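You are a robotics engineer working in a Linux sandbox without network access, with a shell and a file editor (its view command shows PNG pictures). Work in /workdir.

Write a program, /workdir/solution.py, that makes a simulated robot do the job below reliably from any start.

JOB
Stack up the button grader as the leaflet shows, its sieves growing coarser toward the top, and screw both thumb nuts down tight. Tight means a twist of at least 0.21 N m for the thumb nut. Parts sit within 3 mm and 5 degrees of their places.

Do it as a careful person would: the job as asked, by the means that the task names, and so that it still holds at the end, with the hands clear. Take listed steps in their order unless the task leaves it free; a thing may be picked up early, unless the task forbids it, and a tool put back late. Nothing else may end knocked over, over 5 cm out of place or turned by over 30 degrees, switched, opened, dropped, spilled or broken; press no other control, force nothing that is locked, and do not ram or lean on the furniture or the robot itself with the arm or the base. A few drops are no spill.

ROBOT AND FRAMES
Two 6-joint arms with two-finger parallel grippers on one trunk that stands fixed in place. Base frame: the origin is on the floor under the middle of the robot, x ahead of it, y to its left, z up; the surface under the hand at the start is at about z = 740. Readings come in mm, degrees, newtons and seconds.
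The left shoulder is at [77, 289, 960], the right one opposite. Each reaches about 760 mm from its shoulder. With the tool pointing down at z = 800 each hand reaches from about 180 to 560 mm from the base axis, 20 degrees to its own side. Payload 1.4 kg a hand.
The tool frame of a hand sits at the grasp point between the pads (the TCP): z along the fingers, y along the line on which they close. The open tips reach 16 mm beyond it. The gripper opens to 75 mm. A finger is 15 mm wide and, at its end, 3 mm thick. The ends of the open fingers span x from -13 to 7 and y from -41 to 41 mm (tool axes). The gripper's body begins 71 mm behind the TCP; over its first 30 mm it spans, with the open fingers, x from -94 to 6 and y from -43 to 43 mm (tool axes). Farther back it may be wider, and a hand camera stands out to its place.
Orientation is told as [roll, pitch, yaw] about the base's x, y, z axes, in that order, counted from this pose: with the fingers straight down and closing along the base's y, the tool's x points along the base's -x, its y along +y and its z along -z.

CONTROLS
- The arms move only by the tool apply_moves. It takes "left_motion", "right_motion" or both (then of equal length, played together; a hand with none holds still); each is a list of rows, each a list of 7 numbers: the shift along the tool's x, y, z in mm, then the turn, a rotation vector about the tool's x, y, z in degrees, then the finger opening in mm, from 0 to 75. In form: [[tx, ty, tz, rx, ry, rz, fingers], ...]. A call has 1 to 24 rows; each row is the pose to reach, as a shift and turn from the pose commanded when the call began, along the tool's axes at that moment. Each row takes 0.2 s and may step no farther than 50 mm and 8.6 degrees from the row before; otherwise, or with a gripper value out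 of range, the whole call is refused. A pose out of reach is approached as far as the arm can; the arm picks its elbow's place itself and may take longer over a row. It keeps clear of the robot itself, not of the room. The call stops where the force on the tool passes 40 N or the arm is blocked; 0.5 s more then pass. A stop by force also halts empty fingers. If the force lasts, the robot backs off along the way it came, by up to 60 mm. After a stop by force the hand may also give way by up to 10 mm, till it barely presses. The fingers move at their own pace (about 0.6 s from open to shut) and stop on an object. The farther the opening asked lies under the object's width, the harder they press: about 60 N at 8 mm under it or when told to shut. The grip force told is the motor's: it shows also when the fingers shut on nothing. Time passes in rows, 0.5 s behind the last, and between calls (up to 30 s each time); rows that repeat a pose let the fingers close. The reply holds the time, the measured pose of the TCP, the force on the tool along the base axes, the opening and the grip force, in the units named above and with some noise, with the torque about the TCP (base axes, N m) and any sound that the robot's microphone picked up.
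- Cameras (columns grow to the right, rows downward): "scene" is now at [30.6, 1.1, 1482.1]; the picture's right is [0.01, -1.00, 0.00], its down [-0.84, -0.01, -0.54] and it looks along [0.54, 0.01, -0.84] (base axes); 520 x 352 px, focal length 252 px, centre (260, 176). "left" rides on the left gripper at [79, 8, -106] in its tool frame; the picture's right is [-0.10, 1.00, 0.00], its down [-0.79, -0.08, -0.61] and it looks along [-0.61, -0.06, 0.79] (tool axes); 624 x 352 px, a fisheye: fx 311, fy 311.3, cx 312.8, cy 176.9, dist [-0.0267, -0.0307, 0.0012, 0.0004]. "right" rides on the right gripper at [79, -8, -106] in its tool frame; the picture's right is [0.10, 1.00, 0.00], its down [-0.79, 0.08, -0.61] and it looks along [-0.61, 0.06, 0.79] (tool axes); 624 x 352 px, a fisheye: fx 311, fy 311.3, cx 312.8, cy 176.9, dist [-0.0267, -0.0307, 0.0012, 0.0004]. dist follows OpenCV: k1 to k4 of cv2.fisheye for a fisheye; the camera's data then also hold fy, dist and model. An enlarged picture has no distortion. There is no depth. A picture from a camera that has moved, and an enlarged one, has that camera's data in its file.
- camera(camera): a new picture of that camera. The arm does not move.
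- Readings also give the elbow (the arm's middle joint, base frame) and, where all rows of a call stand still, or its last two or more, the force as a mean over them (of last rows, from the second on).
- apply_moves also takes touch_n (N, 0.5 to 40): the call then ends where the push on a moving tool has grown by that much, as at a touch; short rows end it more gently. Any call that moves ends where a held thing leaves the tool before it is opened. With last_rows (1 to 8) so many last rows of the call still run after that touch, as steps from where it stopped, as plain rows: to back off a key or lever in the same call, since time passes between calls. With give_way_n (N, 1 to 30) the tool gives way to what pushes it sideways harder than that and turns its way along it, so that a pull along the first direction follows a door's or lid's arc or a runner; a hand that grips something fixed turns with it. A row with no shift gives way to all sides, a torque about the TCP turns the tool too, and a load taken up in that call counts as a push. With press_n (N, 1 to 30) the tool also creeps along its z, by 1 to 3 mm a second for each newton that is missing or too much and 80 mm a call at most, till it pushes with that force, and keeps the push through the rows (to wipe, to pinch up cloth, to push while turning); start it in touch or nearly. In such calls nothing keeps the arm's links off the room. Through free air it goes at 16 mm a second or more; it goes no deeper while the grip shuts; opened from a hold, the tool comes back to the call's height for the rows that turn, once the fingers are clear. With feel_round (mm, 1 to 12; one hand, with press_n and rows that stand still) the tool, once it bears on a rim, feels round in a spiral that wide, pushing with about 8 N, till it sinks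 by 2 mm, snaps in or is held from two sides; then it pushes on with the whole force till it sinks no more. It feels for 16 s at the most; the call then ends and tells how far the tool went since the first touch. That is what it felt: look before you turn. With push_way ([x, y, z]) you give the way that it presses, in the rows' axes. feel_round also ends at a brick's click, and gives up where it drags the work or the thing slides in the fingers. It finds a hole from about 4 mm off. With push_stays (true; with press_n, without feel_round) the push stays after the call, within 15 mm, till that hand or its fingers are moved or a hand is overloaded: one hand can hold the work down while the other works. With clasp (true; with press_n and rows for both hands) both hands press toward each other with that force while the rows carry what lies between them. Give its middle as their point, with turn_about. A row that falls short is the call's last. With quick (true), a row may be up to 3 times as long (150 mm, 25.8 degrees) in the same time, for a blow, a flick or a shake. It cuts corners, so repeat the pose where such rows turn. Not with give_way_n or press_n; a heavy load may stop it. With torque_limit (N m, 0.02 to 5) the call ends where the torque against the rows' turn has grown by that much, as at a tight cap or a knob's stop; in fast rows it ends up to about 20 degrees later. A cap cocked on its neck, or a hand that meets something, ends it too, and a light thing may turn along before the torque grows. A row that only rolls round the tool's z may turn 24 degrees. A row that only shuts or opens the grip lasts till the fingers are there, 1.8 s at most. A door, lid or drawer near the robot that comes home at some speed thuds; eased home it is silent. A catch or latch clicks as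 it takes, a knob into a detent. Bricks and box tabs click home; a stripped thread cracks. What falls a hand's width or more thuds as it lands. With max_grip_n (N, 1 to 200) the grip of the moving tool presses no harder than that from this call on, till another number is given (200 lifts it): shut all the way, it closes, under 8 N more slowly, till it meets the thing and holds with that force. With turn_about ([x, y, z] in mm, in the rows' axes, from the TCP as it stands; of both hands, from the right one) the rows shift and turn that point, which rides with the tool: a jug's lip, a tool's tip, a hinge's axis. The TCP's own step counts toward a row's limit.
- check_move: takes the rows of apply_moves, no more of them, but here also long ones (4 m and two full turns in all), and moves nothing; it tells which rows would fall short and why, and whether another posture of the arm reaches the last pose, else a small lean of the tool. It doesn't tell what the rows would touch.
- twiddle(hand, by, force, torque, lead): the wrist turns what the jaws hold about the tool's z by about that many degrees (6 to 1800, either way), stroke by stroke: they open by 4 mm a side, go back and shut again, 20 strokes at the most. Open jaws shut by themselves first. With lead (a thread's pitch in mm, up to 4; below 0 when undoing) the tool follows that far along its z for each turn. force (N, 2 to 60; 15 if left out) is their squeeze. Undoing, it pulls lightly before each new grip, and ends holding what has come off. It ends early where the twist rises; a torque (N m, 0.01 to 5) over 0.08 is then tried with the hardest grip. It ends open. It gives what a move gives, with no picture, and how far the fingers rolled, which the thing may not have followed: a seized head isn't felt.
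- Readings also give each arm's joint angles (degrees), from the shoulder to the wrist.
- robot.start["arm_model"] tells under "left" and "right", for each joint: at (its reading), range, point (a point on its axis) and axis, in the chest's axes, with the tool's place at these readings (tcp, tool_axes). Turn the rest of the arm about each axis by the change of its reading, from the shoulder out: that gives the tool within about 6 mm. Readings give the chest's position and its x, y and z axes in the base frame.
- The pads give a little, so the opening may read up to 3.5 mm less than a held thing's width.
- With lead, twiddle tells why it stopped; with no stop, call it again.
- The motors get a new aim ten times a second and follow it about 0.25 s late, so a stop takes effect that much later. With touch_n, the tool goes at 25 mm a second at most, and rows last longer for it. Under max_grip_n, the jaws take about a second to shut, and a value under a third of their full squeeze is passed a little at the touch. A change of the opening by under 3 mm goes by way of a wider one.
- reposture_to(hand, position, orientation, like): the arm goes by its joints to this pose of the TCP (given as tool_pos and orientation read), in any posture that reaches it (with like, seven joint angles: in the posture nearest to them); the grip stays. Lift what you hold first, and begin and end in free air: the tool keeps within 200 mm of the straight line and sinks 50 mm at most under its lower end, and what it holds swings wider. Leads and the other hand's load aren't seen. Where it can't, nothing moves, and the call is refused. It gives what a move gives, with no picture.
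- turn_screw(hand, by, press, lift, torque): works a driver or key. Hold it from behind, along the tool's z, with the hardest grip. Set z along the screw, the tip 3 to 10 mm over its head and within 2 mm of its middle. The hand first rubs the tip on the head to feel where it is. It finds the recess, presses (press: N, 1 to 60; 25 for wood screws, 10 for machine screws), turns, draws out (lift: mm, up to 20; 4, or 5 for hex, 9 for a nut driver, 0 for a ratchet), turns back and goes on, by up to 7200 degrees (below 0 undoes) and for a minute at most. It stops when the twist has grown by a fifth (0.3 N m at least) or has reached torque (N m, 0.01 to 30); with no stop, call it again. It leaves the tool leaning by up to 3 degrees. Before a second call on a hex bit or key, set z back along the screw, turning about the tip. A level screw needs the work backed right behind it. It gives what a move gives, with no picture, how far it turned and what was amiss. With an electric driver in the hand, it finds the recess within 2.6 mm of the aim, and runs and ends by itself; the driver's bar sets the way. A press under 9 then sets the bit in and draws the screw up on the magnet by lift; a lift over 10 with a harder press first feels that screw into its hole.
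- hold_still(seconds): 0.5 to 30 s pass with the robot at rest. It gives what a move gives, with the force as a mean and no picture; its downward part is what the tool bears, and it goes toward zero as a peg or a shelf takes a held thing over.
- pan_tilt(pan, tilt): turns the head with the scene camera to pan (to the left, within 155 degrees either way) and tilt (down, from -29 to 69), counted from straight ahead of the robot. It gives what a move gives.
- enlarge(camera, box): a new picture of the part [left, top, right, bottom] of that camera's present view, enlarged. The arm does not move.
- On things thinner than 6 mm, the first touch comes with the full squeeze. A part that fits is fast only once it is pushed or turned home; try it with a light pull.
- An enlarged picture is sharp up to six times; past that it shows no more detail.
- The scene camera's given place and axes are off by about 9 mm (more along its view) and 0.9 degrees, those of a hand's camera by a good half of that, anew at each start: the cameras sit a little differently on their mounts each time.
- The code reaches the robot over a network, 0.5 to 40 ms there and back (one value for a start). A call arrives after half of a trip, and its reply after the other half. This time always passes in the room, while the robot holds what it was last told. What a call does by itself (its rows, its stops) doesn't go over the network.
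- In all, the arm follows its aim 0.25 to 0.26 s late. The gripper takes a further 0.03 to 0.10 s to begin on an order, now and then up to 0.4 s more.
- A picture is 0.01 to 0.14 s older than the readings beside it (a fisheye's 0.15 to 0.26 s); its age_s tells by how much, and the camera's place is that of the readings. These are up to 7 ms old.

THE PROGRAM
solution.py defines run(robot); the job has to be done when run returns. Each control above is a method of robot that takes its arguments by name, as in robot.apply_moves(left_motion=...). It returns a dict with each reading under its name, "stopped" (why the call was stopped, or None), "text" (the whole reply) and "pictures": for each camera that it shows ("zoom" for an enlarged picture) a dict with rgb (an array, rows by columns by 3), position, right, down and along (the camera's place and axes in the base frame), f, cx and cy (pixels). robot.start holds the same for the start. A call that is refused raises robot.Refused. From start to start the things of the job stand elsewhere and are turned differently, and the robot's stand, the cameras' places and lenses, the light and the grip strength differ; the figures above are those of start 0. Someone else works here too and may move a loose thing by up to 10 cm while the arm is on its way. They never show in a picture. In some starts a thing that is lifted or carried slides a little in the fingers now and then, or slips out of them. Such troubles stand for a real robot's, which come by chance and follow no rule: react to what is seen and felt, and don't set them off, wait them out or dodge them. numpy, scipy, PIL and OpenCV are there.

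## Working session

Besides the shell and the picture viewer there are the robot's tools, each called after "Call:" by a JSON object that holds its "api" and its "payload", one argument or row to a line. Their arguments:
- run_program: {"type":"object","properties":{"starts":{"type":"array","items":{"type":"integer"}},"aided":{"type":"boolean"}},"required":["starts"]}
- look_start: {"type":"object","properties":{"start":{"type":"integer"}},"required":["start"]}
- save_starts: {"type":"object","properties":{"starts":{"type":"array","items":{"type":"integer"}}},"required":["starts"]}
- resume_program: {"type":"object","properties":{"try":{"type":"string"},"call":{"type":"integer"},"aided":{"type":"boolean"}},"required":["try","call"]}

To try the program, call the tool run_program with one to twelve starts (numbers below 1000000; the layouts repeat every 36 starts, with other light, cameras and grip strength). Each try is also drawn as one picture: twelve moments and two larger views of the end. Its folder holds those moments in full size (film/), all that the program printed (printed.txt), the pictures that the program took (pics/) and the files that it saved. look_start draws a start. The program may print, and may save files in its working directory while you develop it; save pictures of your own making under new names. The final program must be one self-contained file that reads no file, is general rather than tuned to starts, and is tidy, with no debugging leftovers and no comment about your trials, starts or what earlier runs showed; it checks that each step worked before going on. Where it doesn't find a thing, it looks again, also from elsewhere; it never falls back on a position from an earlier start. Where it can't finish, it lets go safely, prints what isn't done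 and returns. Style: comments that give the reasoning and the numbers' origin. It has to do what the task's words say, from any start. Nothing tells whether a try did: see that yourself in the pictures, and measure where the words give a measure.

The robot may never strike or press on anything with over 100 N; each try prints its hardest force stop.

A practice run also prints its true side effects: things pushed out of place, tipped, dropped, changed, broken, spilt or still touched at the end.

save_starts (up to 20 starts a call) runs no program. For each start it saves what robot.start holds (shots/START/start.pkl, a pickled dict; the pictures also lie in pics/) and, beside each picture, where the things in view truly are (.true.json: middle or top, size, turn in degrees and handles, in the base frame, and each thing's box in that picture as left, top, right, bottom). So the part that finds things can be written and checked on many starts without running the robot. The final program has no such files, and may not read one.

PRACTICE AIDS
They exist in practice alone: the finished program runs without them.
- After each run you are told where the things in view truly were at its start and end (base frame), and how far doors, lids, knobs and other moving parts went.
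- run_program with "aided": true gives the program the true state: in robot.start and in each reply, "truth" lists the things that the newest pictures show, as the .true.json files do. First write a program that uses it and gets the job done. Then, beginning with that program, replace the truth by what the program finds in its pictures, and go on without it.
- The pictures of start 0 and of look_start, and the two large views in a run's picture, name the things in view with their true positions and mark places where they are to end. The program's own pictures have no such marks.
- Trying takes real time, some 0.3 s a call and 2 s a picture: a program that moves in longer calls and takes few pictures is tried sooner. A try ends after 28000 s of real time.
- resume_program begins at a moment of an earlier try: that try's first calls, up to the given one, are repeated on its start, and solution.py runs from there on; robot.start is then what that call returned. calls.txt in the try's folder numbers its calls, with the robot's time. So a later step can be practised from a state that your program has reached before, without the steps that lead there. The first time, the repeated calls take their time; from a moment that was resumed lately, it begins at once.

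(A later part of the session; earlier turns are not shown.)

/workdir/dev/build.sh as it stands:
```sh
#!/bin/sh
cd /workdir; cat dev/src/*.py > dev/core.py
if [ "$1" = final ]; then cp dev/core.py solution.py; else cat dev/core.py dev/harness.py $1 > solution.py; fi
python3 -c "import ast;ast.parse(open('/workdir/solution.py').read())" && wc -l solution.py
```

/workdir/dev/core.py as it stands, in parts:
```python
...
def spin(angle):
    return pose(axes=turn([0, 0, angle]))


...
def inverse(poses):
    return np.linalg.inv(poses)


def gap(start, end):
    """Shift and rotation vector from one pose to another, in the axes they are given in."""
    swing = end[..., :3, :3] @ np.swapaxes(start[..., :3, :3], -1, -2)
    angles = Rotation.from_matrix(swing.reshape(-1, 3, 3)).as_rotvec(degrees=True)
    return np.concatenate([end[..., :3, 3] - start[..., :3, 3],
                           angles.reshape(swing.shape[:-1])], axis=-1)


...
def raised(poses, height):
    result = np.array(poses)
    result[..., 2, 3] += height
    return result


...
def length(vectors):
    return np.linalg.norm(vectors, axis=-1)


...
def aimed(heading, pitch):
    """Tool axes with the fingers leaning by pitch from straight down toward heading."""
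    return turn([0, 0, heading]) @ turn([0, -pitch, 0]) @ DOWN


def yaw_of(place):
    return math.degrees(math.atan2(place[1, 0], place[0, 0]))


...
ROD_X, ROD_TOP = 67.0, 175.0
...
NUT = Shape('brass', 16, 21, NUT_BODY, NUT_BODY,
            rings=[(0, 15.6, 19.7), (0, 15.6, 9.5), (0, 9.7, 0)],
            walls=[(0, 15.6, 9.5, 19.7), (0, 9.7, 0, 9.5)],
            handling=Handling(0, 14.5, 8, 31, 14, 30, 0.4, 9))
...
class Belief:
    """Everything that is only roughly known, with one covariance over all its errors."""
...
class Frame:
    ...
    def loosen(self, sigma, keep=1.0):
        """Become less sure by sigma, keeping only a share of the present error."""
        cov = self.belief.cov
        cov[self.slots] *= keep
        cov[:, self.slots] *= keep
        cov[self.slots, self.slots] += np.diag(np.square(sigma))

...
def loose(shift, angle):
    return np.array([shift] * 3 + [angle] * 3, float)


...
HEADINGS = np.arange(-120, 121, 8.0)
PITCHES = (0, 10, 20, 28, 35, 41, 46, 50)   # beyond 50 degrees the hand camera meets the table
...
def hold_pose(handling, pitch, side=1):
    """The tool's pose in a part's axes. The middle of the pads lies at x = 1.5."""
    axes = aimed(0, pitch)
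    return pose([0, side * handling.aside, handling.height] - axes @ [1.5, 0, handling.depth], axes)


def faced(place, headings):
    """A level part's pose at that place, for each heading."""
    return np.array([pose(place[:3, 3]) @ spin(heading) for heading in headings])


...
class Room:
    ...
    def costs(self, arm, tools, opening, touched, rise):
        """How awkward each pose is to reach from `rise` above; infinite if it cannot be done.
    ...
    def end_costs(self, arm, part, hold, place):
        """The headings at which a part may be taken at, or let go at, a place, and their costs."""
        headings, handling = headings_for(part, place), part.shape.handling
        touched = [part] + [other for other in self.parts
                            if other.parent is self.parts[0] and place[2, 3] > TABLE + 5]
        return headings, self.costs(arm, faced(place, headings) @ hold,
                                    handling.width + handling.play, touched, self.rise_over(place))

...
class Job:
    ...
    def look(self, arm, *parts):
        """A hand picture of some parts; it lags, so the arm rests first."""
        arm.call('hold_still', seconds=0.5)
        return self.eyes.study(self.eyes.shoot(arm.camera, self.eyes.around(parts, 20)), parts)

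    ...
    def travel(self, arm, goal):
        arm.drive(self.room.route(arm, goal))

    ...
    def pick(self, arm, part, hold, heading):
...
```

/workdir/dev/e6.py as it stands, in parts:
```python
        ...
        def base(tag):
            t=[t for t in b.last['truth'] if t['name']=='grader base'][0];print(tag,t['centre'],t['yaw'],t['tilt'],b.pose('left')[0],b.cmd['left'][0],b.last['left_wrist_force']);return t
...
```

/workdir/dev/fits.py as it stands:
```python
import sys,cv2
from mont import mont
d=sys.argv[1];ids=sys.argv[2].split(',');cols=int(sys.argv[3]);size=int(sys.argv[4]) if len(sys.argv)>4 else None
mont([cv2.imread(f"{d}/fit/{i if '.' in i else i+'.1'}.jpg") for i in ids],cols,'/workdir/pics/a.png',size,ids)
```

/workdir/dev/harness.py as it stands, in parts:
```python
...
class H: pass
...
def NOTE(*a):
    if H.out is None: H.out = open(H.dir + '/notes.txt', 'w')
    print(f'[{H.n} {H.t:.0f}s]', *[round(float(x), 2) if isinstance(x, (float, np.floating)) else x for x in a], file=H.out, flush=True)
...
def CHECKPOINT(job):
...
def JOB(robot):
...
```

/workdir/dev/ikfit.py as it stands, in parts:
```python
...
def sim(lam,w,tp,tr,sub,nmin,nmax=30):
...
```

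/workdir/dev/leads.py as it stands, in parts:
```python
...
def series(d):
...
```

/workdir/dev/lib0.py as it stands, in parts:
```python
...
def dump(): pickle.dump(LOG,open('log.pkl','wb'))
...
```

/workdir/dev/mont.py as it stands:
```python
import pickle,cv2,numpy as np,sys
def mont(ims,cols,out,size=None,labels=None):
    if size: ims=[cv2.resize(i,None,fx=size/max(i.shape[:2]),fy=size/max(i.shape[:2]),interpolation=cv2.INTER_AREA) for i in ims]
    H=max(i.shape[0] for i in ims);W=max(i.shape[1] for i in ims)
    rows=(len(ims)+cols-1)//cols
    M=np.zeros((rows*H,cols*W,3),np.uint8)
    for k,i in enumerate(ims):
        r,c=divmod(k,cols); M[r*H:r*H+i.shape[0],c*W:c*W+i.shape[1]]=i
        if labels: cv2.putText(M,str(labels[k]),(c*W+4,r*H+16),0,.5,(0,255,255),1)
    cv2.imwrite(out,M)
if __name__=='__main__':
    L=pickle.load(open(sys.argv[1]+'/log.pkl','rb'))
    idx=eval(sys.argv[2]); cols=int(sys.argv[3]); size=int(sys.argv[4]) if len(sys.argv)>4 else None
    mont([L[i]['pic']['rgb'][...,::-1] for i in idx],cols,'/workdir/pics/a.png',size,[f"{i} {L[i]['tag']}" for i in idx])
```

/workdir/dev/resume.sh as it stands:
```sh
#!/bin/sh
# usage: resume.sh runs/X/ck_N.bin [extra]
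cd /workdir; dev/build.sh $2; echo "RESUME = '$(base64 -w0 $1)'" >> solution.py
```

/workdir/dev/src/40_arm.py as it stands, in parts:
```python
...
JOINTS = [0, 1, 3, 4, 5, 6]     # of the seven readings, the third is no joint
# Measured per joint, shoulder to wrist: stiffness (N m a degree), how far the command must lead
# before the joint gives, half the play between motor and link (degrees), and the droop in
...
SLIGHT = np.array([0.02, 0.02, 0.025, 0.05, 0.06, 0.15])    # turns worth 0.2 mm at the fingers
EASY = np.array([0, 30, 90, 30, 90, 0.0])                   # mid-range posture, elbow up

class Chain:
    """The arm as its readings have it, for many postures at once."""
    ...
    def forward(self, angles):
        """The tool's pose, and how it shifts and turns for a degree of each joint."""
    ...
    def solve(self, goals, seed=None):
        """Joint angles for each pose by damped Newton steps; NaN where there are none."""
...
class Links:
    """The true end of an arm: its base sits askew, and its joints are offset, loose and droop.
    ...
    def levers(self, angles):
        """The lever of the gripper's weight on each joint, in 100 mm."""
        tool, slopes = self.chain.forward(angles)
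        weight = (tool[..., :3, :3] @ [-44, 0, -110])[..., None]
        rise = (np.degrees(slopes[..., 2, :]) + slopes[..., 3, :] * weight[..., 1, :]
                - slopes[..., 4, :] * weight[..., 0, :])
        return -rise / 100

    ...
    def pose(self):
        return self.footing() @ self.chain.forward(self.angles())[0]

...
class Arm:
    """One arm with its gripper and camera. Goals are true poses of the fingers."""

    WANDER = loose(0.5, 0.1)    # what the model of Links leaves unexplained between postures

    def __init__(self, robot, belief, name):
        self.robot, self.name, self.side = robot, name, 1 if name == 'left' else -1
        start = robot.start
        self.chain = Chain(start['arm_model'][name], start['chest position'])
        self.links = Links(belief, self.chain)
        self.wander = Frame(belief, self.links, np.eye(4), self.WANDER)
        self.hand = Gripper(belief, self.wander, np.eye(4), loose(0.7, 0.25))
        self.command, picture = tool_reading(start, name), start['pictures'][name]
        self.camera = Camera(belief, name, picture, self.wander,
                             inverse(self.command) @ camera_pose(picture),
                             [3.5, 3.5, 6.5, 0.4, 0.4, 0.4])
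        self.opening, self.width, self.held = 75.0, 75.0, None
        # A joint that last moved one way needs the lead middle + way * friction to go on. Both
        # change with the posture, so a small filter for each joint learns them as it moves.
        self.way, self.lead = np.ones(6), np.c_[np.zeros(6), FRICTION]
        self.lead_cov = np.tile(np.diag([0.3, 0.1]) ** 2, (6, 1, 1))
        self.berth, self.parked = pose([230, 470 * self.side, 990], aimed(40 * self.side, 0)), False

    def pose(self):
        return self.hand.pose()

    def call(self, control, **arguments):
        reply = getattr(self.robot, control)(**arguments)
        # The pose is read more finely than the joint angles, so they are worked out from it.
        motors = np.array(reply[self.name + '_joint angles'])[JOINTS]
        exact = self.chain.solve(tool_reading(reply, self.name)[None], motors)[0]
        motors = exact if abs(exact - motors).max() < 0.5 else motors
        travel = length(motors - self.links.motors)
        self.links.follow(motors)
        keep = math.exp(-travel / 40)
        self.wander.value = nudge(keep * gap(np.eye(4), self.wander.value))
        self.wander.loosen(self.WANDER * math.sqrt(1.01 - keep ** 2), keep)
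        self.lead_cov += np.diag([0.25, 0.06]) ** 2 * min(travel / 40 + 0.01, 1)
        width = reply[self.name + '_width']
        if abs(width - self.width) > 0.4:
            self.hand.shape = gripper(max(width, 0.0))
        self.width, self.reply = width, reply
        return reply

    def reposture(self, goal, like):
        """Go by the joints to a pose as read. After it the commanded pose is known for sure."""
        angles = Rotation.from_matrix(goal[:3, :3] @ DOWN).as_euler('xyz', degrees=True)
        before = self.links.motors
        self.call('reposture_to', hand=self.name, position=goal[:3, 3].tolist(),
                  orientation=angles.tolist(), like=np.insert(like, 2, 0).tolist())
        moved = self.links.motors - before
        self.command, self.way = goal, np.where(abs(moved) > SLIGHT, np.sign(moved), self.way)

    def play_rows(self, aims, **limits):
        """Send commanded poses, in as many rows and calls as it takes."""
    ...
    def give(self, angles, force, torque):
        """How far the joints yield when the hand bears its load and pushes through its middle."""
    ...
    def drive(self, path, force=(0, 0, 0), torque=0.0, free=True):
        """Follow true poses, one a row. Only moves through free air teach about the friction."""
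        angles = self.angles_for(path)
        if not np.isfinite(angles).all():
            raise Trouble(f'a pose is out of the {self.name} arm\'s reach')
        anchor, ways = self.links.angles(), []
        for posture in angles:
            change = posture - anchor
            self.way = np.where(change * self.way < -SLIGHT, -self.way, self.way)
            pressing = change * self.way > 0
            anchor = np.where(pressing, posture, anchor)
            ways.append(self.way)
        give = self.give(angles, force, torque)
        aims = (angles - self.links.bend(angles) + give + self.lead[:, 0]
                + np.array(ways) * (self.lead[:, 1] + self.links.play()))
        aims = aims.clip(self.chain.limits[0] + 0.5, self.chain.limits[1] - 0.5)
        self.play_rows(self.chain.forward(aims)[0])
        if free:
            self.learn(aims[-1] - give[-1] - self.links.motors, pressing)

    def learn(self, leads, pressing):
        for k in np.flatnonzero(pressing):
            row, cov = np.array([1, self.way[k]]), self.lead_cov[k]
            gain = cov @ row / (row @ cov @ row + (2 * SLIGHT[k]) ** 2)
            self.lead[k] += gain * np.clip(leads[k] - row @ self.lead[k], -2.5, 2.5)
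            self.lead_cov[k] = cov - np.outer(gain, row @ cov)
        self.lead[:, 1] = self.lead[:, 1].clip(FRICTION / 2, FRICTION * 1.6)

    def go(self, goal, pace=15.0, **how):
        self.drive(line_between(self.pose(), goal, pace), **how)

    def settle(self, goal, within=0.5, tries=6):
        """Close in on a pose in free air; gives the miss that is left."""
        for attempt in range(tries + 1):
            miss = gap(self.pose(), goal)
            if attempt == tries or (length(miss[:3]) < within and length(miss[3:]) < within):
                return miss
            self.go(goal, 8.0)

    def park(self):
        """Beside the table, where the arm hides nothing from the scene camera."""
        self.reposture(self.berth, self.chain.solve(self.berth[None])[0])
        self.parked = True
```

```bash
cd /workdir; export OMP_NUM_THREADS=1 OPENBLAS_NUM_THREADS=1; cat > dev/ikfit2.py <<'E'
import sys;sys.path.insert(0,'/workdir/dev')
from ikfit import *
from scipy.optimize import minimize
print(np.linalg.svd(J)[2][-3:])
# per-mode lead by sign and reversal
prev=np.roll(sg,1,0);lead=np.array([o[3]-o[6] for o in out])
for md in 'ABCDEF':
    i=modes==md
    print(md,' '.join(f"j{k+1}: "+'/'.join(f"{(lead[:,k]*sg[:,k])[i&((sg[:,k]!=prev[:,k])==rev)&(sg[:,k]==s)].mean():.2f}" for s in(1,-1) for rev in(1,0)) for k in(1,2,3)))
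for k in (1,2,3):
    e=sim(1e-4,1,1e-3,1e-3,1,1)[:,k];o=np.argsort(M[:,k]);print('j',k+1,'neighbour corr',np.corrcoef(e[o][1:],e[o][:-1])[0,1],'range',np.ptp(M[:,k]))
    P=np.arange(0.5,15,0.02);amp=[]
    for p in P:
        A=np.c_[np.ones(len(e)),np.sin(2*np.pi*M[:,k]/p),np.cos(2*np.pi*M[:,k]/p)];c=np.linalg.lstsq(A,e,rcond=None)[0];amp.append((e-A@c).std())
    print('   best period',P[np.argmin(amp)],min(amp),e.std())
E
python3 dev/ikfit2.py; cat dev/e7.py dev/e8.py | head -60
```

```text
[[-0.63  0.19  0.   -0.17 -0.44 -0.58]
 [ 0.17  0.67 -0.06 -0.69  0.11  0.16]
 [-0.    0.39 -0.81  0.45 -0.   -0.  ]]
A j2: 1.21/1.03/1.30/1.01 j3: 0.08/0.28/0.93/1.20 j4: 0.63/0.71/0.17/0.15
B j2: 1.24/0.84/1.23/1.08 j3: 0.29/0.19/0.73/0.72 j4: 0.58/0.78/0.47/0.10
C j2: 0.93/0.90/1.27/0.96 j3: -0.01/-0.27/0.55/0.44 j4: 0.73/0.57/0.05/0.24
D j2: 0.94/0.76/1.14/1.16 j3: 0.00/0.11/0.67/0.61 j4: 0.69/0.64/0.32/0.35
E j2: 1.01/0.90/1.12/1.09 j3: -0.00/0.17/0.82/0.68 j4: 0.69/0.51/0.19/0.18
F j2: 0.97/0.61/1.33/1.22 j3: 0.17/-0.02/0.77/0.63 j4: 0.70/0.84/0.40/0.47
j 2 neighbour corr 0.07260684171515301 range 6.582316722389997
   best period 14.980000000000013 0.23899160813531561 0.2494599987939632
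j 3 neighbour corr 0.12364053907928318 range 6.707006615938198
   best period 0.5 0.35995810801605715 0.36966438432224596
j 4 neighbour corr -0.160099193112196 range 6.212404697734183
   best period 14.980000000000013 0.2995542307985918 0.3071711765959646
def run(robot):
    b=Bot(robot); D=[]
    try:
        pickle.dump(robot.start['arm_model'],open('model.pkl','wb'))
        rng=np.random.default_rng(2)
        for h,s in (('right',-1),('left',1)):
            b.call('reposture_to',hand=h,position=[230,s*470,990],orientation=[0,0,s*40]);b.cmd[h]=(np.array([230,s*470,990.]),rpy(0,0,s*40))
        for h,s in (('right',-1),('left',1)):
            K=Kin(robot.start['arm_model'][h]);n=0
            def rec(tag,q):
                D.append((h,tag,q.copy(),K.ik(*b.pose(h),joints(b,h)),np.r_[b.last[h+'_wrist_force'],b.last[h+'_moment']],b.last['t']))
            while n<10:
                p=np.array([rng.uniform(330,520),s*rng.uniform(0,220),rng.uniform(950,990)])
                R=rpy(0,rng.uniform(-45,-10),-s*rng.uniform(-10,60))
                q=K.ik(p,R,np.array([20,30,90,50,90,0.]))
                if np.linalg.norm(K.fk(q)[0]-p)>.1 or (q<K.rng[:,0]+6).any() or (q>K.rng[:,1]-6).any() or q[2]<40 or q[1]<-5: continue
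                n+=1;goq(b,h,K,q,hold=0);rec('fast',q)
                goq(b,h,K,q,hold=2);rec('wait',q)
                d=rng.choice([-1,1],6)
                if n<=3:
                    for k in list(range(1,11))+list(range(9,-5,-1)):
                        goq(b,h,K,q+d*k*.22,hold=0);rec('creep',q+d*k*.22)
                else:
                    for k in (3,3.2,0,-.2):
                        goq(b,h,K,q+d*k,hold=0);rec('step',q+d*k)
            goq(b,h,K,K.ik(np.array([230,s*470,990.]),rpy(0,0,s*40),np.array([-30,10,90,70,90,0.])))
    finally: pickle.dump(D,open('D.pkl','wb'))
def run(robot):
    b=Bot(robot); D=[]
    try:
        pickle.dump(robot.start['arm_model'],open('model.pkl','wb'))
        for h,s in (('right',-1),('left',1)):
            b.call('reposture_to',hand=h,position=[230,s*470,990],orientation=[0,0,s*40]);b.cmd[h]=(np.array([230,s*470,990.]),rpy(0,0,s*40))
        h='right';K=Kin(robot.start['arm_model'][h])
        def rec(tag): D.append((tag,b.cmd[h],b.pose(h),joints(b,h),b.last['t'],b.last['text']))
        p=np.array([400,-230,960.]);R=rpy(0,-35,20)
        goq(b,h,K,K.ik(p,R,np.array([20,30,90,50,90,0.])))
        u=np.array([0,0,-1.])
        b.go(h,b.cmd[h][0]+25*u,step=5);rec('pre')
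        for i in range(8): b.call('apply_moves',right_motion=[[0,0,0,0,0,0,75]]);rec('zero')
        for i in range(14): b.go(h,b.cmd[h][0]+.5*u);rec('half')
        for i in range(14): b.go(h,b.cmd[h][0]+.5*u,hold=2);rec('hold')
        for i in range(14): b.go(h,b.cmd[h][0]+2*u,step=.4);rec('slow')
        for i in range(14): b.go(h,b.cmd[h][0]+2*u);rec('two')
        for i in range(14): b.go(h,b.cmd[h][0]+.02*u);rec('tiny')
    finally: pickle.dump(D,open('D.pkl','wb'))
```

```bash
cd /workdir; cat > dev/x_ik.py <<'E'

def _run(robot):
    j = Job(robot); arm = j.arms[1]; arm.park()
    goal = pose([600, -270, 870], aimed(10, 33)); q0 = arm.chain.solve(goal[None])[0]
    arm.reposture(raised(goal, 80), q0); arm.reposture(goal, q0)
    rng = np.random.default_rng(1); out = []; last = q0.copy()
    cycle = np.array([[1,1,1,1,1,1],[-1,-1,1,-1,-1,1],[1,1,-1,-1,1,-1],[-1,-1,-1,1,-1,-1]])
    for mode in 'GHIJ':
        for k in range(24):
            m = arm.links.motors
            s = np.where(rng.random(6) < 0.5 + np.clip((q0 - m) / 6, -.5, .5), 1, -1)
            aim = m + s * (np.array([.25, 1.2, .7, .5, .55, .35]) + np.array([.3, .9, 1.1, 1.0, .8, .8]))
            e = np.eye(6)
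            if mode == 'G': arm.reposture(arm.chain.forward(aim)[0], aim)
            if mode == 'H':
                rows = np.array(list(np.linspace(last, aim, 7)[1:]) + [aim] * 5); rows[1::2, 0] -= .3 * s[0]
                arm.play_rows(arm.chain.forward(rows)[0])
            if mode == 'I':
                rows = np.array([aim] * 11); rows[1::2, 5] -= .1 * s[5]
                arm.play_rows(arm.chain.forward(rows)[0])
            if mode == 'J':
                s = cycle[k % 4]; aim = q0 + s * np.array([.5, 1.9, 1.5, 1.3, 1.2, 1.0])
                arm.play_rows(arm.chain.forward(aim[None])[0])
            m1 = arm.links.motors.copy(); t = arm.reply['t']
            arm.call('hold_still', seconds=0.5)
            out.append((mode, s, last.copy(), aim, m, m1, arm.links.motors.copy(), t, np.array(arm.reply['right_joint angles'])[JOINTS])); last = aim
    pickle.dump((q0, out), open('ik.pkl', 'wb'))
E
dev/build.sh dev/x_ik.py
```

```text
1492 solution.py
```

Call:
{"api": "run_program", "payload": {
  "starts": [0],
  "aided": true
}}

```text
start 0: the program ran to its end; ended at 272 s after 195 calls; force stops 0; side effects: none; picture: runs/017_start0/film.png
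truly, at the start (base frame, mm): grader base middle [540.0, -43.0, 828.0], turned -92.0 degrees; catch pan middle [386.0, -253.0, 755.0], turned -108.0 degrees; pink sieve middle [660.0, 201.0, 755.0], turned -167.0 degrees; teal sieve middle [519.0, -233.0, 755.0], turned -93.0 degrees; orange sieve middle [380.0, 188.0, 755.0], turned -74.0 degrees; purple sieve middle [663.0, -231.0, 755.0], turned -104.0 degrees; grader lid middle [517.0, 128.0, 757.0], turned -101.0 degrees; clamp bar middle [435.0, -36.0, 746.0], turned -92.0 degrees; collar middle [346.0, -19.0, 745.0], turned -69.0 degrees; collar middle [386.0, 47.0, 745.0], turned -117.0 degrees; thumb nut middle [330.0, 65.0, 750.0], turned -8.0 degrees; thumb nut middle [360.0, -97.0, 750.0], turned 29.0 degrees; teal box left front ear middle [404.0, -371.0, 741.0], turned to -0.0 degrees (shut 90.0, open 0.0); teal box left side middle [493.0, -371.0, 741.0], turned to 0.0 degrees (shut 90.0, open 0.0); blue t-shirt middle [449.0, 410.0, 762.0], its own corners (two of the hem, then the upper outer ends) [[423.0, 426.0, 741.0], [466.0, 378.0, 776.0], [463.0, 330.0, 773.0], [413.0, 511.0, 746.0]], the middle of its top edge [552.0, 348.0, 744.0], 25% lying open; teal box inner wall middle [355.0, -500.0, 741.0], turned to -0.0 degrees (shut 90.0, open 0.0)
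truly, at the end (base frame, mm): grader base middle [540.0, -43.0, 828.0], turned -92.0 degrees; catch pan middle [386.0, -253.0, 755.0], turned -108.0 degrees; pink sieve middle [660.0, 201.0, 755.0], turned -167.0 degrees; teal sieve middle [519.0, -233.0, 755.0], turned -93.0 degrees; orange sieve middle [380.0, 188.0, 755.0], turned -74.0 degrees; purple sieve middle [663.0, -231.0, 755.0], turned -104.0 degrees; grader lid middle [517.0, 128.0, 757.0], turned -101.0 degrees; clamp bar middle [435.0, -36.0, 746.0], turned -92.0 degrees; collar middle [346.0, -19.0, 745.0], turned -69.0 degrees; collar middle [386.0, 47.0, 745.0], turned -117.0 degrees; thumb nut middle [330.0, 65.0, 750.0], turned -8.0 degrees; thumb nut middle [360.0, -97.0, 750.0], turned 29.0 degrees; teal box left back ear middle [579.0, -371.0, 741.0], turned to 0.0 degrees (shut 90.0, open 0.0); teal box left lid wing middle [664.0, -382.0, 741.0], turned to 0.0 degrees (shut 90.0, open 0.0); teal box left side middle [493.0, -371.0, 741.0], turned to 0.0 degrees (shut 90.0, open 0.0); teal box left front ear middle [404.0, -371.0, 741.0], turned to -0.0 degrees (shut 90.0, open 0.0)
truly, parts that move: teal box left front ear turns from 90 (shut) to 0 (open) degrees: -0 at the start, -0 to -0 on the way, -0 at the end; teal box left side turns from 90 (shut) to 0 (open) degrees: 0 at the start, 0 to 0 on the way, 0 at the end; teal box inner wall turns from 90 (shut) to 0 (open) degrees: -0 at the start, -0 to -0 on the way, -0 at the end; teal box wall top turns from 90 (shut) to 0 (open) degrees: -0 at the start, -0 to -0 on the way, -0 at the end; teal box front wall turns from 90 (shut) to 0 (open) degrees: -0 at the start, -0 to -0 on the way, -0 at the end; teal box left back ear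 turns from 90 (shut) to 0 (open) degrees: 0 at the start, 0 to 0 on the way, 0 at the end; teal box left lid wing turns from 90 (shut) to 0 (open) degrees: 0 at the start, 0 to 0 on the way, 0 at the end
```

```bash
cd /workdir; export OMP_NUM_THREADS=1 OPENBLAS_NUM_THREADS=1; cat > dev/ikres.py <<'E'
import pickle,numpy as np,sys
np.set_printoptions(precision=2,suppress=True,linewidth=200)
q0,out=pickle.load(open(sys.argv[1]+'/ik.pkl','rb'));print(q0)
for mode in sorted({o[0] for o in out}):
    R=[o for o in out if o[0]==mode]
    s=np.array([o[1] for o in R]);lead=np.array([o[3]-o[6] for o in R]);creep=np.array([o[6]-o[5] for o in R])
    res=np.zeros_like(lead);co=[]
    for k in range(6):
        A=np.c_[np.ones(len(s)),s[:,k]];c=np.linalg.lstsq(A,lead[:,k],rcond=None)[0];res[:,k]=lead[:,k]-A@c;co.append(c)
    co=np.array(co)
    print(mode,'mid',co[:,0],'f',co[:,1],'res',res.std(0),'creep',creep.std(0),'dt',np.diff([o[7] for o in R]).mean())
    u,sv,vt=np.linalg.svd(res,full_matrices=False);print('   pc',sv[:3]/5,vt[0],vt[1])
    if mode=='J':
        for k in range(4): print(lead[k::4,1:4].T)
D=np.array([o[8]-o[6] for o in out]);print('reading-exact',D.mean(0),D.std(0))
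E
python3 dev/ikres.py runs/017_start0
```

```text
[ 2.43 43.44 73.17 30.62 85.88 -6.36]
G mid [ 0.   -0.14 -0.15  0.02 -0.01  0.03] f [0.23 1.21 0.6  0.52 0.52 0.37] res [0.04 0.24 0.24 0.23 0.14 0.12] creep [0.02 0.15 0.17 0.1  0.11 0.07] dt 1.808695652173913
   pc [0.33 0.2  0.16] [-0.04 -0.55  0.51 -0.64 -0.16 -0.04] [ 0.01 -0.61 -0.78 -0.09 -0.02 -0.02]
H mid [-0.02 -0.12 -0.13 -0.02  0.03 -0.02] f [0.19 0.95 0.21 0.29 0.45 0.28] res [0.06 0.12 0.24 0.19 0.12 0.07] creep [0.02 0.04 0.08 0.08 0.05 0.04] dt 3.77391304347826
   pc [0.29 0.14 0.1 ] [-0.01 -0.3   0.75 -0.59  0.01 -0.02] [ 0.26 -0.23 -0.43 -0.44  0.69  0.18]
I mid [-0.01 -0.04 -0.23  0.11  0.05 -0.03] f [0.19 1.01 0.46 0.5  0.5  0.4 ] res [0.04 0.18 0.28 0.25 0.11 0.1 ] creep [0.01 0.02 0.06 0.06 0.02 0.03] dt 3.7739130434782613
   pc [0.36 0.15 0.14] [ 0.03  0.29 -0.72  0.63  0.05 -0.  ] [-0.04 -0.85 -0.33  0.05 -0.32 -0.27]
J mid [-0.03 -0.12 -0.38  0.04  0.06  0.04] f [0.27 1.26 0.18 0.33 0.54 0.26] res [0.12 0.35 0.44 0.31 0.14 0.19] creep [0.03 0.15 0.09 0.09 0.08 0.04] dt 1.8347826086956516
   pc [0.54 0.26 0.23] [ 0.02 -0.52  0.75 -0.4  -0.05 -0.08] [ 0.3   0.65  0.49 -0.02  0.16  0.48]
[[ 0.96  1.18  1.16  0.55  1.48  0.67]
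 [-0.49  0.11 -0.84  0.64 -0.1   0.17]
 [ 0.77  0.65  0.6  -0.05  0.24  0.21]]
[[-1.8  -0.96 -1.61 -1.22 -1.34 -1.48]
 [-0.28 -0.76 -0.59 -0.18 -0.23  0.09]
 [-0.79 -0.33 -0.48 -0.36 -0.62 -0.66]]
[[ 0.99  1.88  1.02  1.21  1.32  1.35]
 [-0.14 -1.63 -0.16 -0.73 -0.35 -1.15]
 [-0.43  0.26  0.12  0.13 -0.46  0.18]]
[[-1.26 -1.03 -2.17 -1.35 -0.85 -1.48]
 [-0.37 -0.99  0.15 -0.51 -0.31 -0.55]
 [ 0.68  0.41 -0.06  0.37  0.27  0.35]]
reading-exact [ 0.    0.02 -0.04  0.03 -0.01 -0.  ] [0.03 0.05 0.08 0.07 0.05 0.04]
```

```bash
cd /workdir; export OMP_NUM_THREADS=1 OPENBLAS_NUM_THREADS=1; cat > dev/leadfit.py <<'E'
import sys,glob;sys.path.insert(0,'/workdir/dev')
from leads import *
def data(dirs):
    D=[]
    for d in dirs:
        start,log=pickle.load(open(d+'/log.pkl','rb'));A=series(d)
        for name,R in A.items():
            ch=S.Chain(start['arm_model'][name],start['chest position']);L=S.Links(S.Belief(),ch)
            for p,r in zip(R,R[1:]):
                if r['c']!='apply_moves' or len(r['q'])<3 or len(r['q'])==24 or r['stop']: continue
                q=np.r_[p['q'][-1:],r['q']];dm=r['m']-p['m']
                tail=q[-1]-q[max(0,len(q)-5)];s=np.sign(tail)
                mono=(np.diff(q[max(0,len(q)-5):],axis=0)*s>-.05).all(0)
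                ok=mono&(abs(tail)>[.6,1.5,1.5,1.2,1.2,1])&((abs(dm)>[.3,.7,.7,.7,.6,.5]))
                D.append((d+name,ok,s,q[-1]-r['m'],L.levers(r['m']),r['w'],r['n'],abs(q[-1]-q[-2])))
    return D
if __name__=='__main__':
    D=data([d for a in sys.argv[1:] for d in glob.glob(a)]);g=np.array([x[0] for x in D]);ok,s,lead,lev=(np.array([x[k] for x in D]) for k in(1,2,3,4));step=np.array([x[7] for x in D])
    for k in range(6):
        i=ok[:,k];A=np.c_[np.ones(i.sum()),lev[i,k],s[i,k],s[i,k]*abs(lev[i,k]),s[i,k]*step[i,k]];y=lead[i,k];w=np.ones(len(y))
        for _ in range(5):
            c=np.linalg.lstsq(A*w[:,None],y*w,rcond=1e-6)[0];e=y-A@c;w=1/np.sqrt(1+(e/(2*np.median(abs(e))*1.48))**2)
        G=np.array([(g[i]==u) for u in np.unique(g[i])]).T*1.;B=np.c_[A,G,G*s[i,k][:,None]];e2=y-B@np.linalg.lstsq(B,y,rcond=1e-6)[0]
        print('j',k+1,i.sum(),'lever',lev[i,k].min().round(1),lev[i,k].max().round(1),'coef',c.round(3),'res',e.std().round(2),(1.48*np.median(abs(e))).round(2),'per-arm',np.sqrt((e2**2).sum()/(len(y)-np.linalg.matrix_rank(B))).round(2))
E
python3 dev/leadfit.py 'runs/012_*' 'runs/013_*';python3 dev/leadfit.py 'runs/013_*'
```

```text
j 1 132 lever 0.0 0.0 coef [0.02 0.   0.21 0.   0.17] res 0.09 0.1 per-arm 0.09
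j 2 113 lever 3.0 5.6 coef [-0.35  0.01  0.62  0.08  0.25] res 0.19 0.17 per-arm 0.19
j 3 155 lever 2.2 3.4 coef [ 0.03 -0.04 -0.03  0.18  0.36] res 0.34 0.28 per-arm 0.38
j 4 110 lever -0.1 0.9 coef [ 0.13 -0.42  0.38  0.29  0.2 ] res 0.36 0.3 per-arm 0.39
j 5 63 lever -0.1 0.4 coef [-0.06  2.74  0.19  3.82  3.19] res 0.14 0.13 per-arm 0.08
j 6 71 lever -0.0 0.0 coef [   0.03 -172.1     0.45   38.12    0.08] res 0.15 0.14 per-arm 0.11
j 1 52 lever 0.0 0.0 coef [ 0.02 -0.    0.22  0.   -0.28] res 0.08 0.09 per-arm 0.08
j 2 53 lever 3.0 5.6 coef [-0.34  0.01  0.58  0.09  0.35] res 0.22 0.21 per-arm 0.23
j 3 75 lever 2.2 3.4 coef [ 0.4  -0.16 -0.34  0.3   0.23] res 0.42 0.36 per-arm 0.44
j 4 84 lever -0.1 0.9 coef [ 0.09 -0.35  0.34  0.39  0.13] res 0.4 0.32 per-arm 0.4
j 5 3 lever -0.0 0.4 coef [-0.23  1.68  0.77  1.21 -1.08] res 0.0 0.0 per-arm inf
j 6 11 lever -0.0 0.0 coef [  0.04 -49.61   0.41 402.99  -1.66] res 0.1 0.11 per-arm 0.13/workdir/dev/leadfit.py:24: RuntimeWarning: divide by zero encountered in scalar divide
  print('j',k+1,i.sum(),'lever',lev[i,k].min().round(1),lev[i,k].max().round(1),'coef',c.round(3),'res',e.std().round(2),(1.48*np.median(abs(e))).round(2),'per-arm',np.sqrt((e2**2).sum()/(len(y)-np.linalg.matrix_rank(B))).round(2))
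```

```bash
cd /workdir
python3 - <<'E'
p='dev/src/40_arm.py';s=open(p).read()
a=s.index("# Measured per joint");b=s.index("EASY = ")
s=s[:a]+'''# Measured per joint, shoulder to wrist, in degrees: how far the command must lead before the
# joint gives, how much a stop scatters, half the play between motor and link, and the droop for
# each 100 mm of lever that the gripper's weight has. The stiffness is in N m a degree.
FRICTION = np.array([0.22, 1.05, 0.5, 0.5, 0.52, 0.38])
SCATTER = np.array([0.06, 0.2, 0.33, 0.3, 0.13, 0.12])
PLAY = np.array([0.15, 0.04, 0.025, 0.06, 0.08, 0.04])
DROOP = np.array([0, 0.14, -0.1, 0.5, 0.8, 0])
STIFFNESS = np.radians([80, 80, 80, 5, 5, 5])
'''+s[b:]
s=s.replace("EASY = np.array([0, 30, 90, 30, 90, 0.0])                   # mid-range","EASY = np.array([0, 30, 90, 30, 90, 0.0])       # mid-range")
s=s.replace('''        self.way, self.lead = np.ones(6), np.c_[np.zeros(6), FRICTION]
        self.lead_cov = np.tile(np.diag([0.3, 0.1]) ** 2, (6, 1, 1))
''','''        self.way, self.lead = np.ones(6), np.c_[[0, -0.15, -0.2, 0, 0, 0], FRICTION]
        self.lead_cov = self.LEAD_DOUBT.copy()
''')
s=s.replace('''between postures

''','''between postures
    LEAD_DOUBT = np.array([np.diag(pair) ** 2 for pair in zip(SCATTER / 2, FRICTION / 8)])

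''',1)
s=s.replace("        self.lead_cov += np.diag([0.25, 0.06]) ** 2 * min(travel / 40 + 0.01, 1)\n","        self.lead_cov += (self.LEAD_DOUBT - self.lead_cov) * min(travel / 300, 1)\n")
s=s.replace("np.where(abs(moved) > SLIGHT, np.sign(moved), self.way)","np.where(abs(moved) > SCATTER, np.sign(moved), self.way)")
s=s.replace("change * self.way < -SLIGHT,","change * self.way < -SCATTER / 3,")
s=s.replace('''        self.play_rows(self.chain.forward(aims)[0])
        if free:
            self.learn(aims[-1] - give[-1] - self.links.motors, pressing)
''','''        before = self.links.motors
        self.play_rows(self.chain.forward(aims)[0])
        if free:
            sliding = pressing & (abs(self.links.motors - before) > 2 * SCATTER)
            self.learn(aims[-1] - give[-1] - self.links.motors, sliding)
''')
s=s.replace("def learn(self, leads, pressing):\n        for k in np.flatnonzero(pressing):","def learn(self, leads, sliding):\n        for k in np.flatnonzero(sliding):")
s=s.replace("(2 * SLIGHT[k]) ** 2","SCATTER[k] ** 2").replace("np.clip(leads[k] - row @ self.lead[k], -2.5, 2.5)","np.clip(leads[k] - row @ self.lead[k], -1, 1)")
s=s.replace("        self.lead[:, 1] = self.lead[:, 1].clip(FRICTION / 2, FRICTION * 1.6)\n","")
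a=s.index("    def settle(");b=s.index("    def park(")
s=s[:a]+'''    def settle(self, goal, within, tries=4):
        """Every stop scatters by about a millimetre, so try again till one falls close enough."""
        for _ in range(tries):
            if length(gap(self.pose(), goal) * [1, 1, 0.6, 0.7, 0.7, 0.7]) < within:
                break
            self.go(goal, 8.0)

'''+s[b:]
open(p,'w').write(s)
E
grep -n SLIGHT dev/src/*.py
cat > dev/x_nut.py <<'E'

def T(job, nut):
    ts = [t for t in H.truth if t['name'] == 'thumb nut']; t = max(ts, key=lambda t: t['centre'][2]) if ts else None
    b = [t for t in H.truth if t['name'] == 'grader base']
    NOTE('   truth', t and (t['centre'], t['yaw'], t['tilt']), b and (b[0]['centre'], b[0]['yaw'], b[0]['tilt']))
def _run(robot):
    j = JOB(robot)
    for a in j.arms: a.lead, a.lead_cov = np.c_[[0, -0.15, -0.2, 0, 0, 0], FRICTION], Arm.LEAD_DOUBT.copy()
    nut = j.stack[9]; seat = pose([ROD_X, 0, 166]); place = j.base.pose() @ seat
    NOTE(place[:3, 3], nut.pose()[:3, 3])
    best = None
    for arm in j.arms:
        for pitch in PITCHES:
            hold = hold_pose(NUT.handling, pitch)
            c = j.room.costs(arm, faced(place, HEADINGS) @ hold, 45, j.parts, 24); ok = c < 2.5
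            hs, pc = j.room.end_costs(arm, nut, hold, nut.pose())
            NOTE(arm.name, pitch, HEADINGS[ok][[0, -1]] if ok.any() else None, ok.sum(), pc.min())
            if pc.min() < 3 and (best is None or ok.sum() > best[0] + 1): best = ok.sum(), arm, hold, hs[pc.argmin()], HEADINGS[ok]
    _, arm, hold, heading, hs = best
    j.pick(arm, nut, hold, heading)
    def goal(h, heading): return pose(raised(j.base.pose() @ seat, h)[:3, 3]) @ spin(heading) @ inverse(nut.value)
    def miss(): m = gap(j.base.pose() @ seat, nut.pose()); m[5] = yaw_of(nut.pose()); m[3:5] = nut.pose()[:2, 2] * 57.3; return m
    j.travel(arm, goal(60, hs[-1])); j.look(arm, nut, j.base)
    for h in (30, 14):
        arm.go(goal(h, hs[-1]), 8); nut.loosen(loose(0.3, 0.5))
        NOTE('seen', [p.name for p in j.look(arm, nut, j.stack[7])], miss()); T(j, nut)
    arm.settle(goal(12, hs[-1]), 0.8, 6); NOTE('settled', miss())
    j.x = arm.name, hs, seat
    CHECKPOINT(j)
    for h in (9, 7, 5):
        arm.go(goal(h, hs[-1]), 2, free=False); NOTE('down', h, miss(), arm.reply[arm.name + '_wrist_force'])
        j.look(arm, nut, j.stack[7]); NOTE('   seen', miss()); T(j, nut)
    for h0, h1 in zip(hs[::-3], hs[::-3][1:]):
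        arm.drive([goal(5, h) for h in np.linspace(h0, h1, 5)[1:]], free=False); NOTE('turn', h1, miss(), arm.reply[arm.name + '_wrist_force'], arm.reply[arm.name + '_moment'])
        j.look(arm, nut, j.stack[7]); NOTE('   seen', miss()); T(j, nut)
    for h in (9, 12, 16):
        arm.go(goal(h, h1), 2, free=False); NOTE('up', h, miss(), arm.reply[arm.name + '_wrist_force'])
        j.look(arm, nut, j.stack[7]); NOTE('   seen', miss()); T(j, nut)
E
dev/resume.sh runs/013_start0/ck_417.bin dev/x_nut.py; tail -3 runs/013_start0/calls.txt; ls -la runs/013_start0/*.bin | tail -2
```

```text
1504 solution.py
415 529.5 s hold_still
416 529.5 s enlarge
417 531.1 s apply_moves
-rw-r--r-- 1 agent agent 297166 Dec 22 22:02 runs/013_start0/ck_51.bin
-rw-r--r-- 1 agent agent 285360 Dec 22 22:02 runs/013_start0/ck_92.bin
```

Call:
{"api": "resume_program", "payload": {
  "try": "013_start0",
  "call": 417,
  "aided": true
}}

```text
start 0: the program ran to its end; ended at 545 s after 8 calls; force stops 0; side effects: none; picture: runs/018_start0/film.png
truly, at the start (base frame, mm): grader base middle [540.0, -43.0, 828.0], turned -92.0 degrees; catch pan middle [386.0, -253.0, 755.0], turned -108.0 degrees; pink sieve middle [660.0, 201.0, 755.0], turned -167.0 degrees; teal sieve middle [519.0, -233.0, 755.0], turned -93.0 degrees; orange sieve middle [380.0, 188.0, 755.0], turned -74.0 degrees; purple sieve middle [663.0, -231.0, 755.0], turned -104.0 degrees; grader lid middle [517.0, 128.0, 757.0], turned -101.0 degrees; clamp bar middle [435.0, -36.0, 746.0], turned -92.0 degrees; collar middle [346.0, -19.0, 745.0], turned -69.0 degrees; collar middle [386.0, 47.0, 745.0], turned -117.0 degrees; thumb nut middle [330.0, 65.0, 750.0], turned -8.0 degrees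; thumb nut middle [360.0, -97.0, 750.0], turned 29.0 degrees; teal box left front ear middle [404.0, -371.0, 741.0], turned to -0.0 degrees (shut 90.0, open 0.0); teal box left side middle [493.0, -371.0, 741.0], turned to 0.0 degrees (shut 90.0, open 0.0); blue t-shirt middle [449.0, 410.0, 762.0], its own corners (two of the hem, then the upper outer ends) [[423.0, 426.0, 741.0], [466.0, 378.0, 776.0], [463.0, 330.0, 773.0], [413.0, 511.0, 746.0]], the middle of its top edge [552.0, 348.0, 744.0], 25% lying open; teal box inner wall middle [355.0, -500.0, 741.0], turned to -0.0 degrees (shut 90.0, open 0.0)
truly, at the end (base frame, mm): grader base middle [540.0, -43.0, 828.0], turned -92.0 degrees; catch pan middle [539.0, -43.0, 770.0], turned -54.0 degrees; pink sieve middle [539.0, -44.0, 794.0], turned 152.0 degrees; teal sieve middle [538.0, -44.0, 818.0], turned -53.0 degrees; orange sieve middle [538.0, -44.0, 842.0], turned -97.0 degrees; purple sieve middle [539.0, -43.0, 866.0], turned -80.0 degrees; grader lid middle [539.0, -43.0, 892.0], turned -118.0 degrees; clamp bar middle [540.0, -43.0, 891.0], turned -92.0 degrees; collar middle [542.0, 24.0, 902.0], turned -52.0 degrees; collar middle [537.0, -110.0, 902.0], turned -158.0 degrees; thumb nut middle [330.0, 65.0, 750.0], turned -8.0 degrees; thumb nut middle [360.0, -97.0, 750.0], turned 29.0 degrees; teal box inner wall middle [355.0, -500.0, 741.0], turned to -0.0 degrees (shut 90.0, open 0.0); teal box wall top middle [381.0, -500.0, 741.0], turned to -0.0 degrees (shut 90.0, open 0.0); teal box front wall middle [406.0, -500.0, 741.0], turned to -0.0 degrees (shut 90.0, open 0.0); teal box left front ear middle [404.0, -371.0, 741.0], turned to -0.0 degrees (shut 90.0, open 0.0)
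truly, parts that move: teal box left front ear turns from 90 (shut) to 0 (open) degrees: -0 at the start, -0 to -0 on the way, -0 at the end; teal box left side turns from 90 (shut) to 0 (open) degrees: 0 at the start, 0 to 0 on the way, 0 at the end; teal box inner wall turns from 90 (shut) to 0 (open) degrees: -0 at the start, -0 to -0 on the way, -0 at the end; teal box wall top turns from 90 (shut) to 0 (open) degrees: -0 at the start, -0 to -0 on the way, -0 at the end; teal box front wall turns from 90 (shut) to 0 (open) degrees: -0 at the start, -0 to -0 on the way, -0 at the end; teal box left back ear turns from 90 (shut) to 0 (open) degrees: 0 at the start, 0 to 0 on the way, 0 at the end; teal box left lid wing turns from 90 (shut) to 0 (open) degrees: 0 at the start, 0 to 0 on the way, 0 at the end
Traceback (most recent call last):
  File "solution.py", line 1462, in run
    try: _run(Spy(robot))
         ~~~~^^^^^^^^^^^^
  File "solution.py", line 1486, in _run
    j.pick(arm, nut, hold, heading)
    ~~~~~~^^^^^^^^^^^^^^^^^^^^^^^^^
  File "solution.py", line 1275, in pick
    raise Trouble(f'the {part.name} is not where it was seen')
<run_path>.Trouble: the thumb nut is not where it was seen
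```

```bash
cd /workdir; cut -c1-220 runs/018_start0/notes.txt | head -40; cd dev; python3 fits.py ../runs/018_start0 $(ls ../runs/018_start0/fit | sed 's/.jpg//' | head -4 | paste -sd,) 2 500
```

```text
[417 0s] [534.2   18.71 906.  ] [322.13  61.72 739.95]
[417 0s] left 0 None 0 0.03
[417 0s] left 10 None 0 0.03
[417 0s] left 20 None 0 0.03
[417 0s] left 28 None 0 0.04
[417 0s] left 35 [-64.   8.] 10 0.05
[417 0s] left 41 [-72.  16.] 12 0.09
[417 0s] left 46 [-80.  24.] 14 0.35
[417 0s] left 50 [-88.  24.] 15 1.51
[417 0s] right 0 None 0 0.06
[417 0s] right 10 None 0 0.03
[417 0s] right 20 None 0 0.03
[417 0s] right 28 None 0 0.03
[417 0s] right 35 [ 8. 56.] 7 0.04
[417 0s] right 41 [-8. 72.] 11 0.04
[417 0s] right 46 [-16.  80.] 13 0.24
[417 0s] right 50 [-16.  72.] 12 1.3
[422 542s]   fit p100.1 left f=770 base=0.66 pink=0.73 thum=0.60 thum=0.62
[425 545s]   fit p101.1 left f=738 base=0.60 pink=1.00 thum=0.38 thum=0.79
[425 545s]   fit p101.2 left f=738 base=0.58 pink=1.00 thum=0.84
[425 545s]   fit p101.3 left f=738 thum=0.40
[425 545s]   fit p101.4 left f=738 thum=0.43
[425 545s] Traceback (most recent call last):
  File "solution.py", line 1462, in run
    try: _run(Spy(robot))
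         ~~~~^^^^^^^^^^^^
  File "solution.py", line 1486, in _run
    j.pick(arm, nut, hold, heading)
    ~~~~~~^^^^^^^^^^^^^^^^^^^^^^^^^
  File "solution.py", line 1275, in pick
    raise Trouble(f'the {part.name} is not where it was seen')
<run_path>.Trouble: the thumb nut is not where it was seen

[425 545s] cpu 2.19 pictures 101
```

View /workdir/pics/a.png

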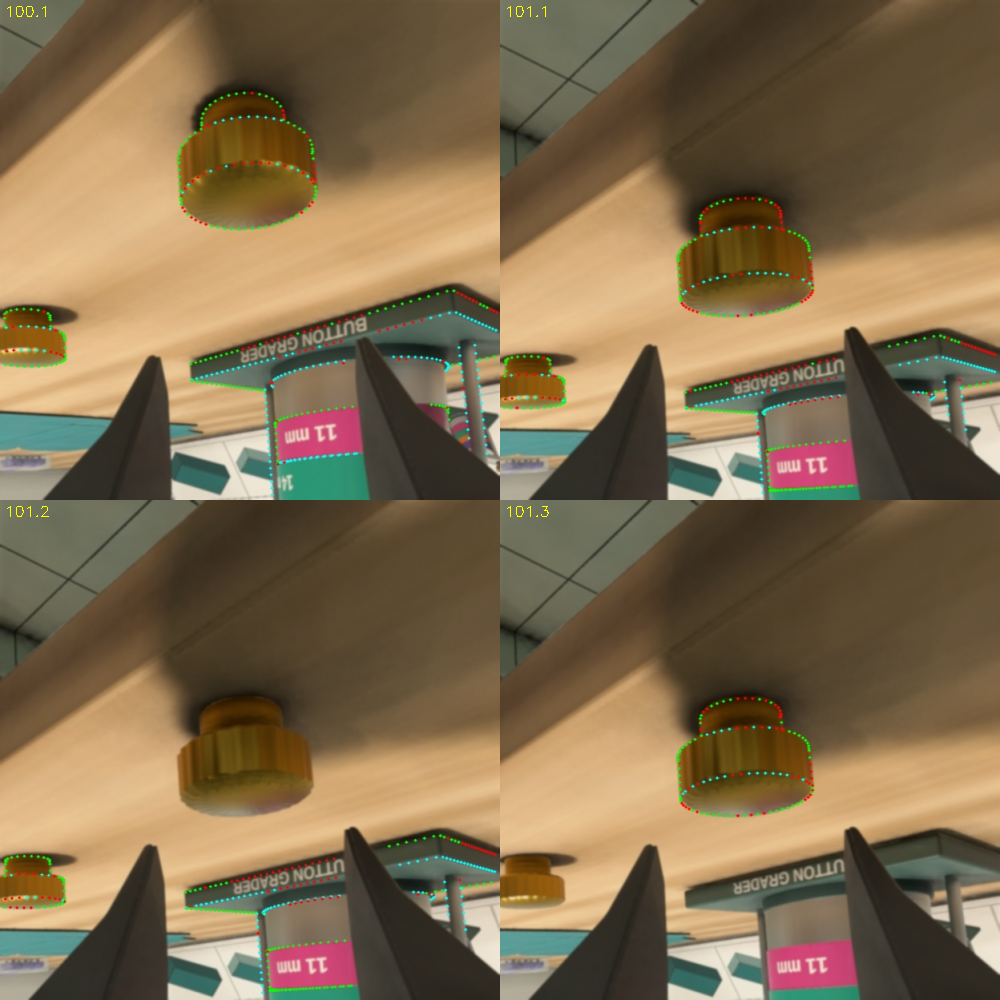

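```bash
cd /workdir; python3 - <<'E'
import cv2,numpy as np
a=cv2.imread('runs/018_start0/fit/101.3.jpg')[225:415,200:410];b=cv2.imread('runs/018_start0/fit/100.1.jpg')[105:295,200:410]
c=cv2.imread('runs/018_start0/fit/101.2.jpg')[225:415,200:410]
im=np.hstack([cv2.resize(x[::-1,::-1],None,fx=2.4,fy=2.4,interpolation=cv2.INTER_CUBIC) for x in(a,c,b)])
cv2.imwrite('pics/a.png',np.clip(im*1.3,0,255))
E
```

```text
[ WARN:0@0.094] global loadsave.cpp:1063 imwrite_ Unsupported depth image for selected encoder is fallbacked to CV_8U.
```

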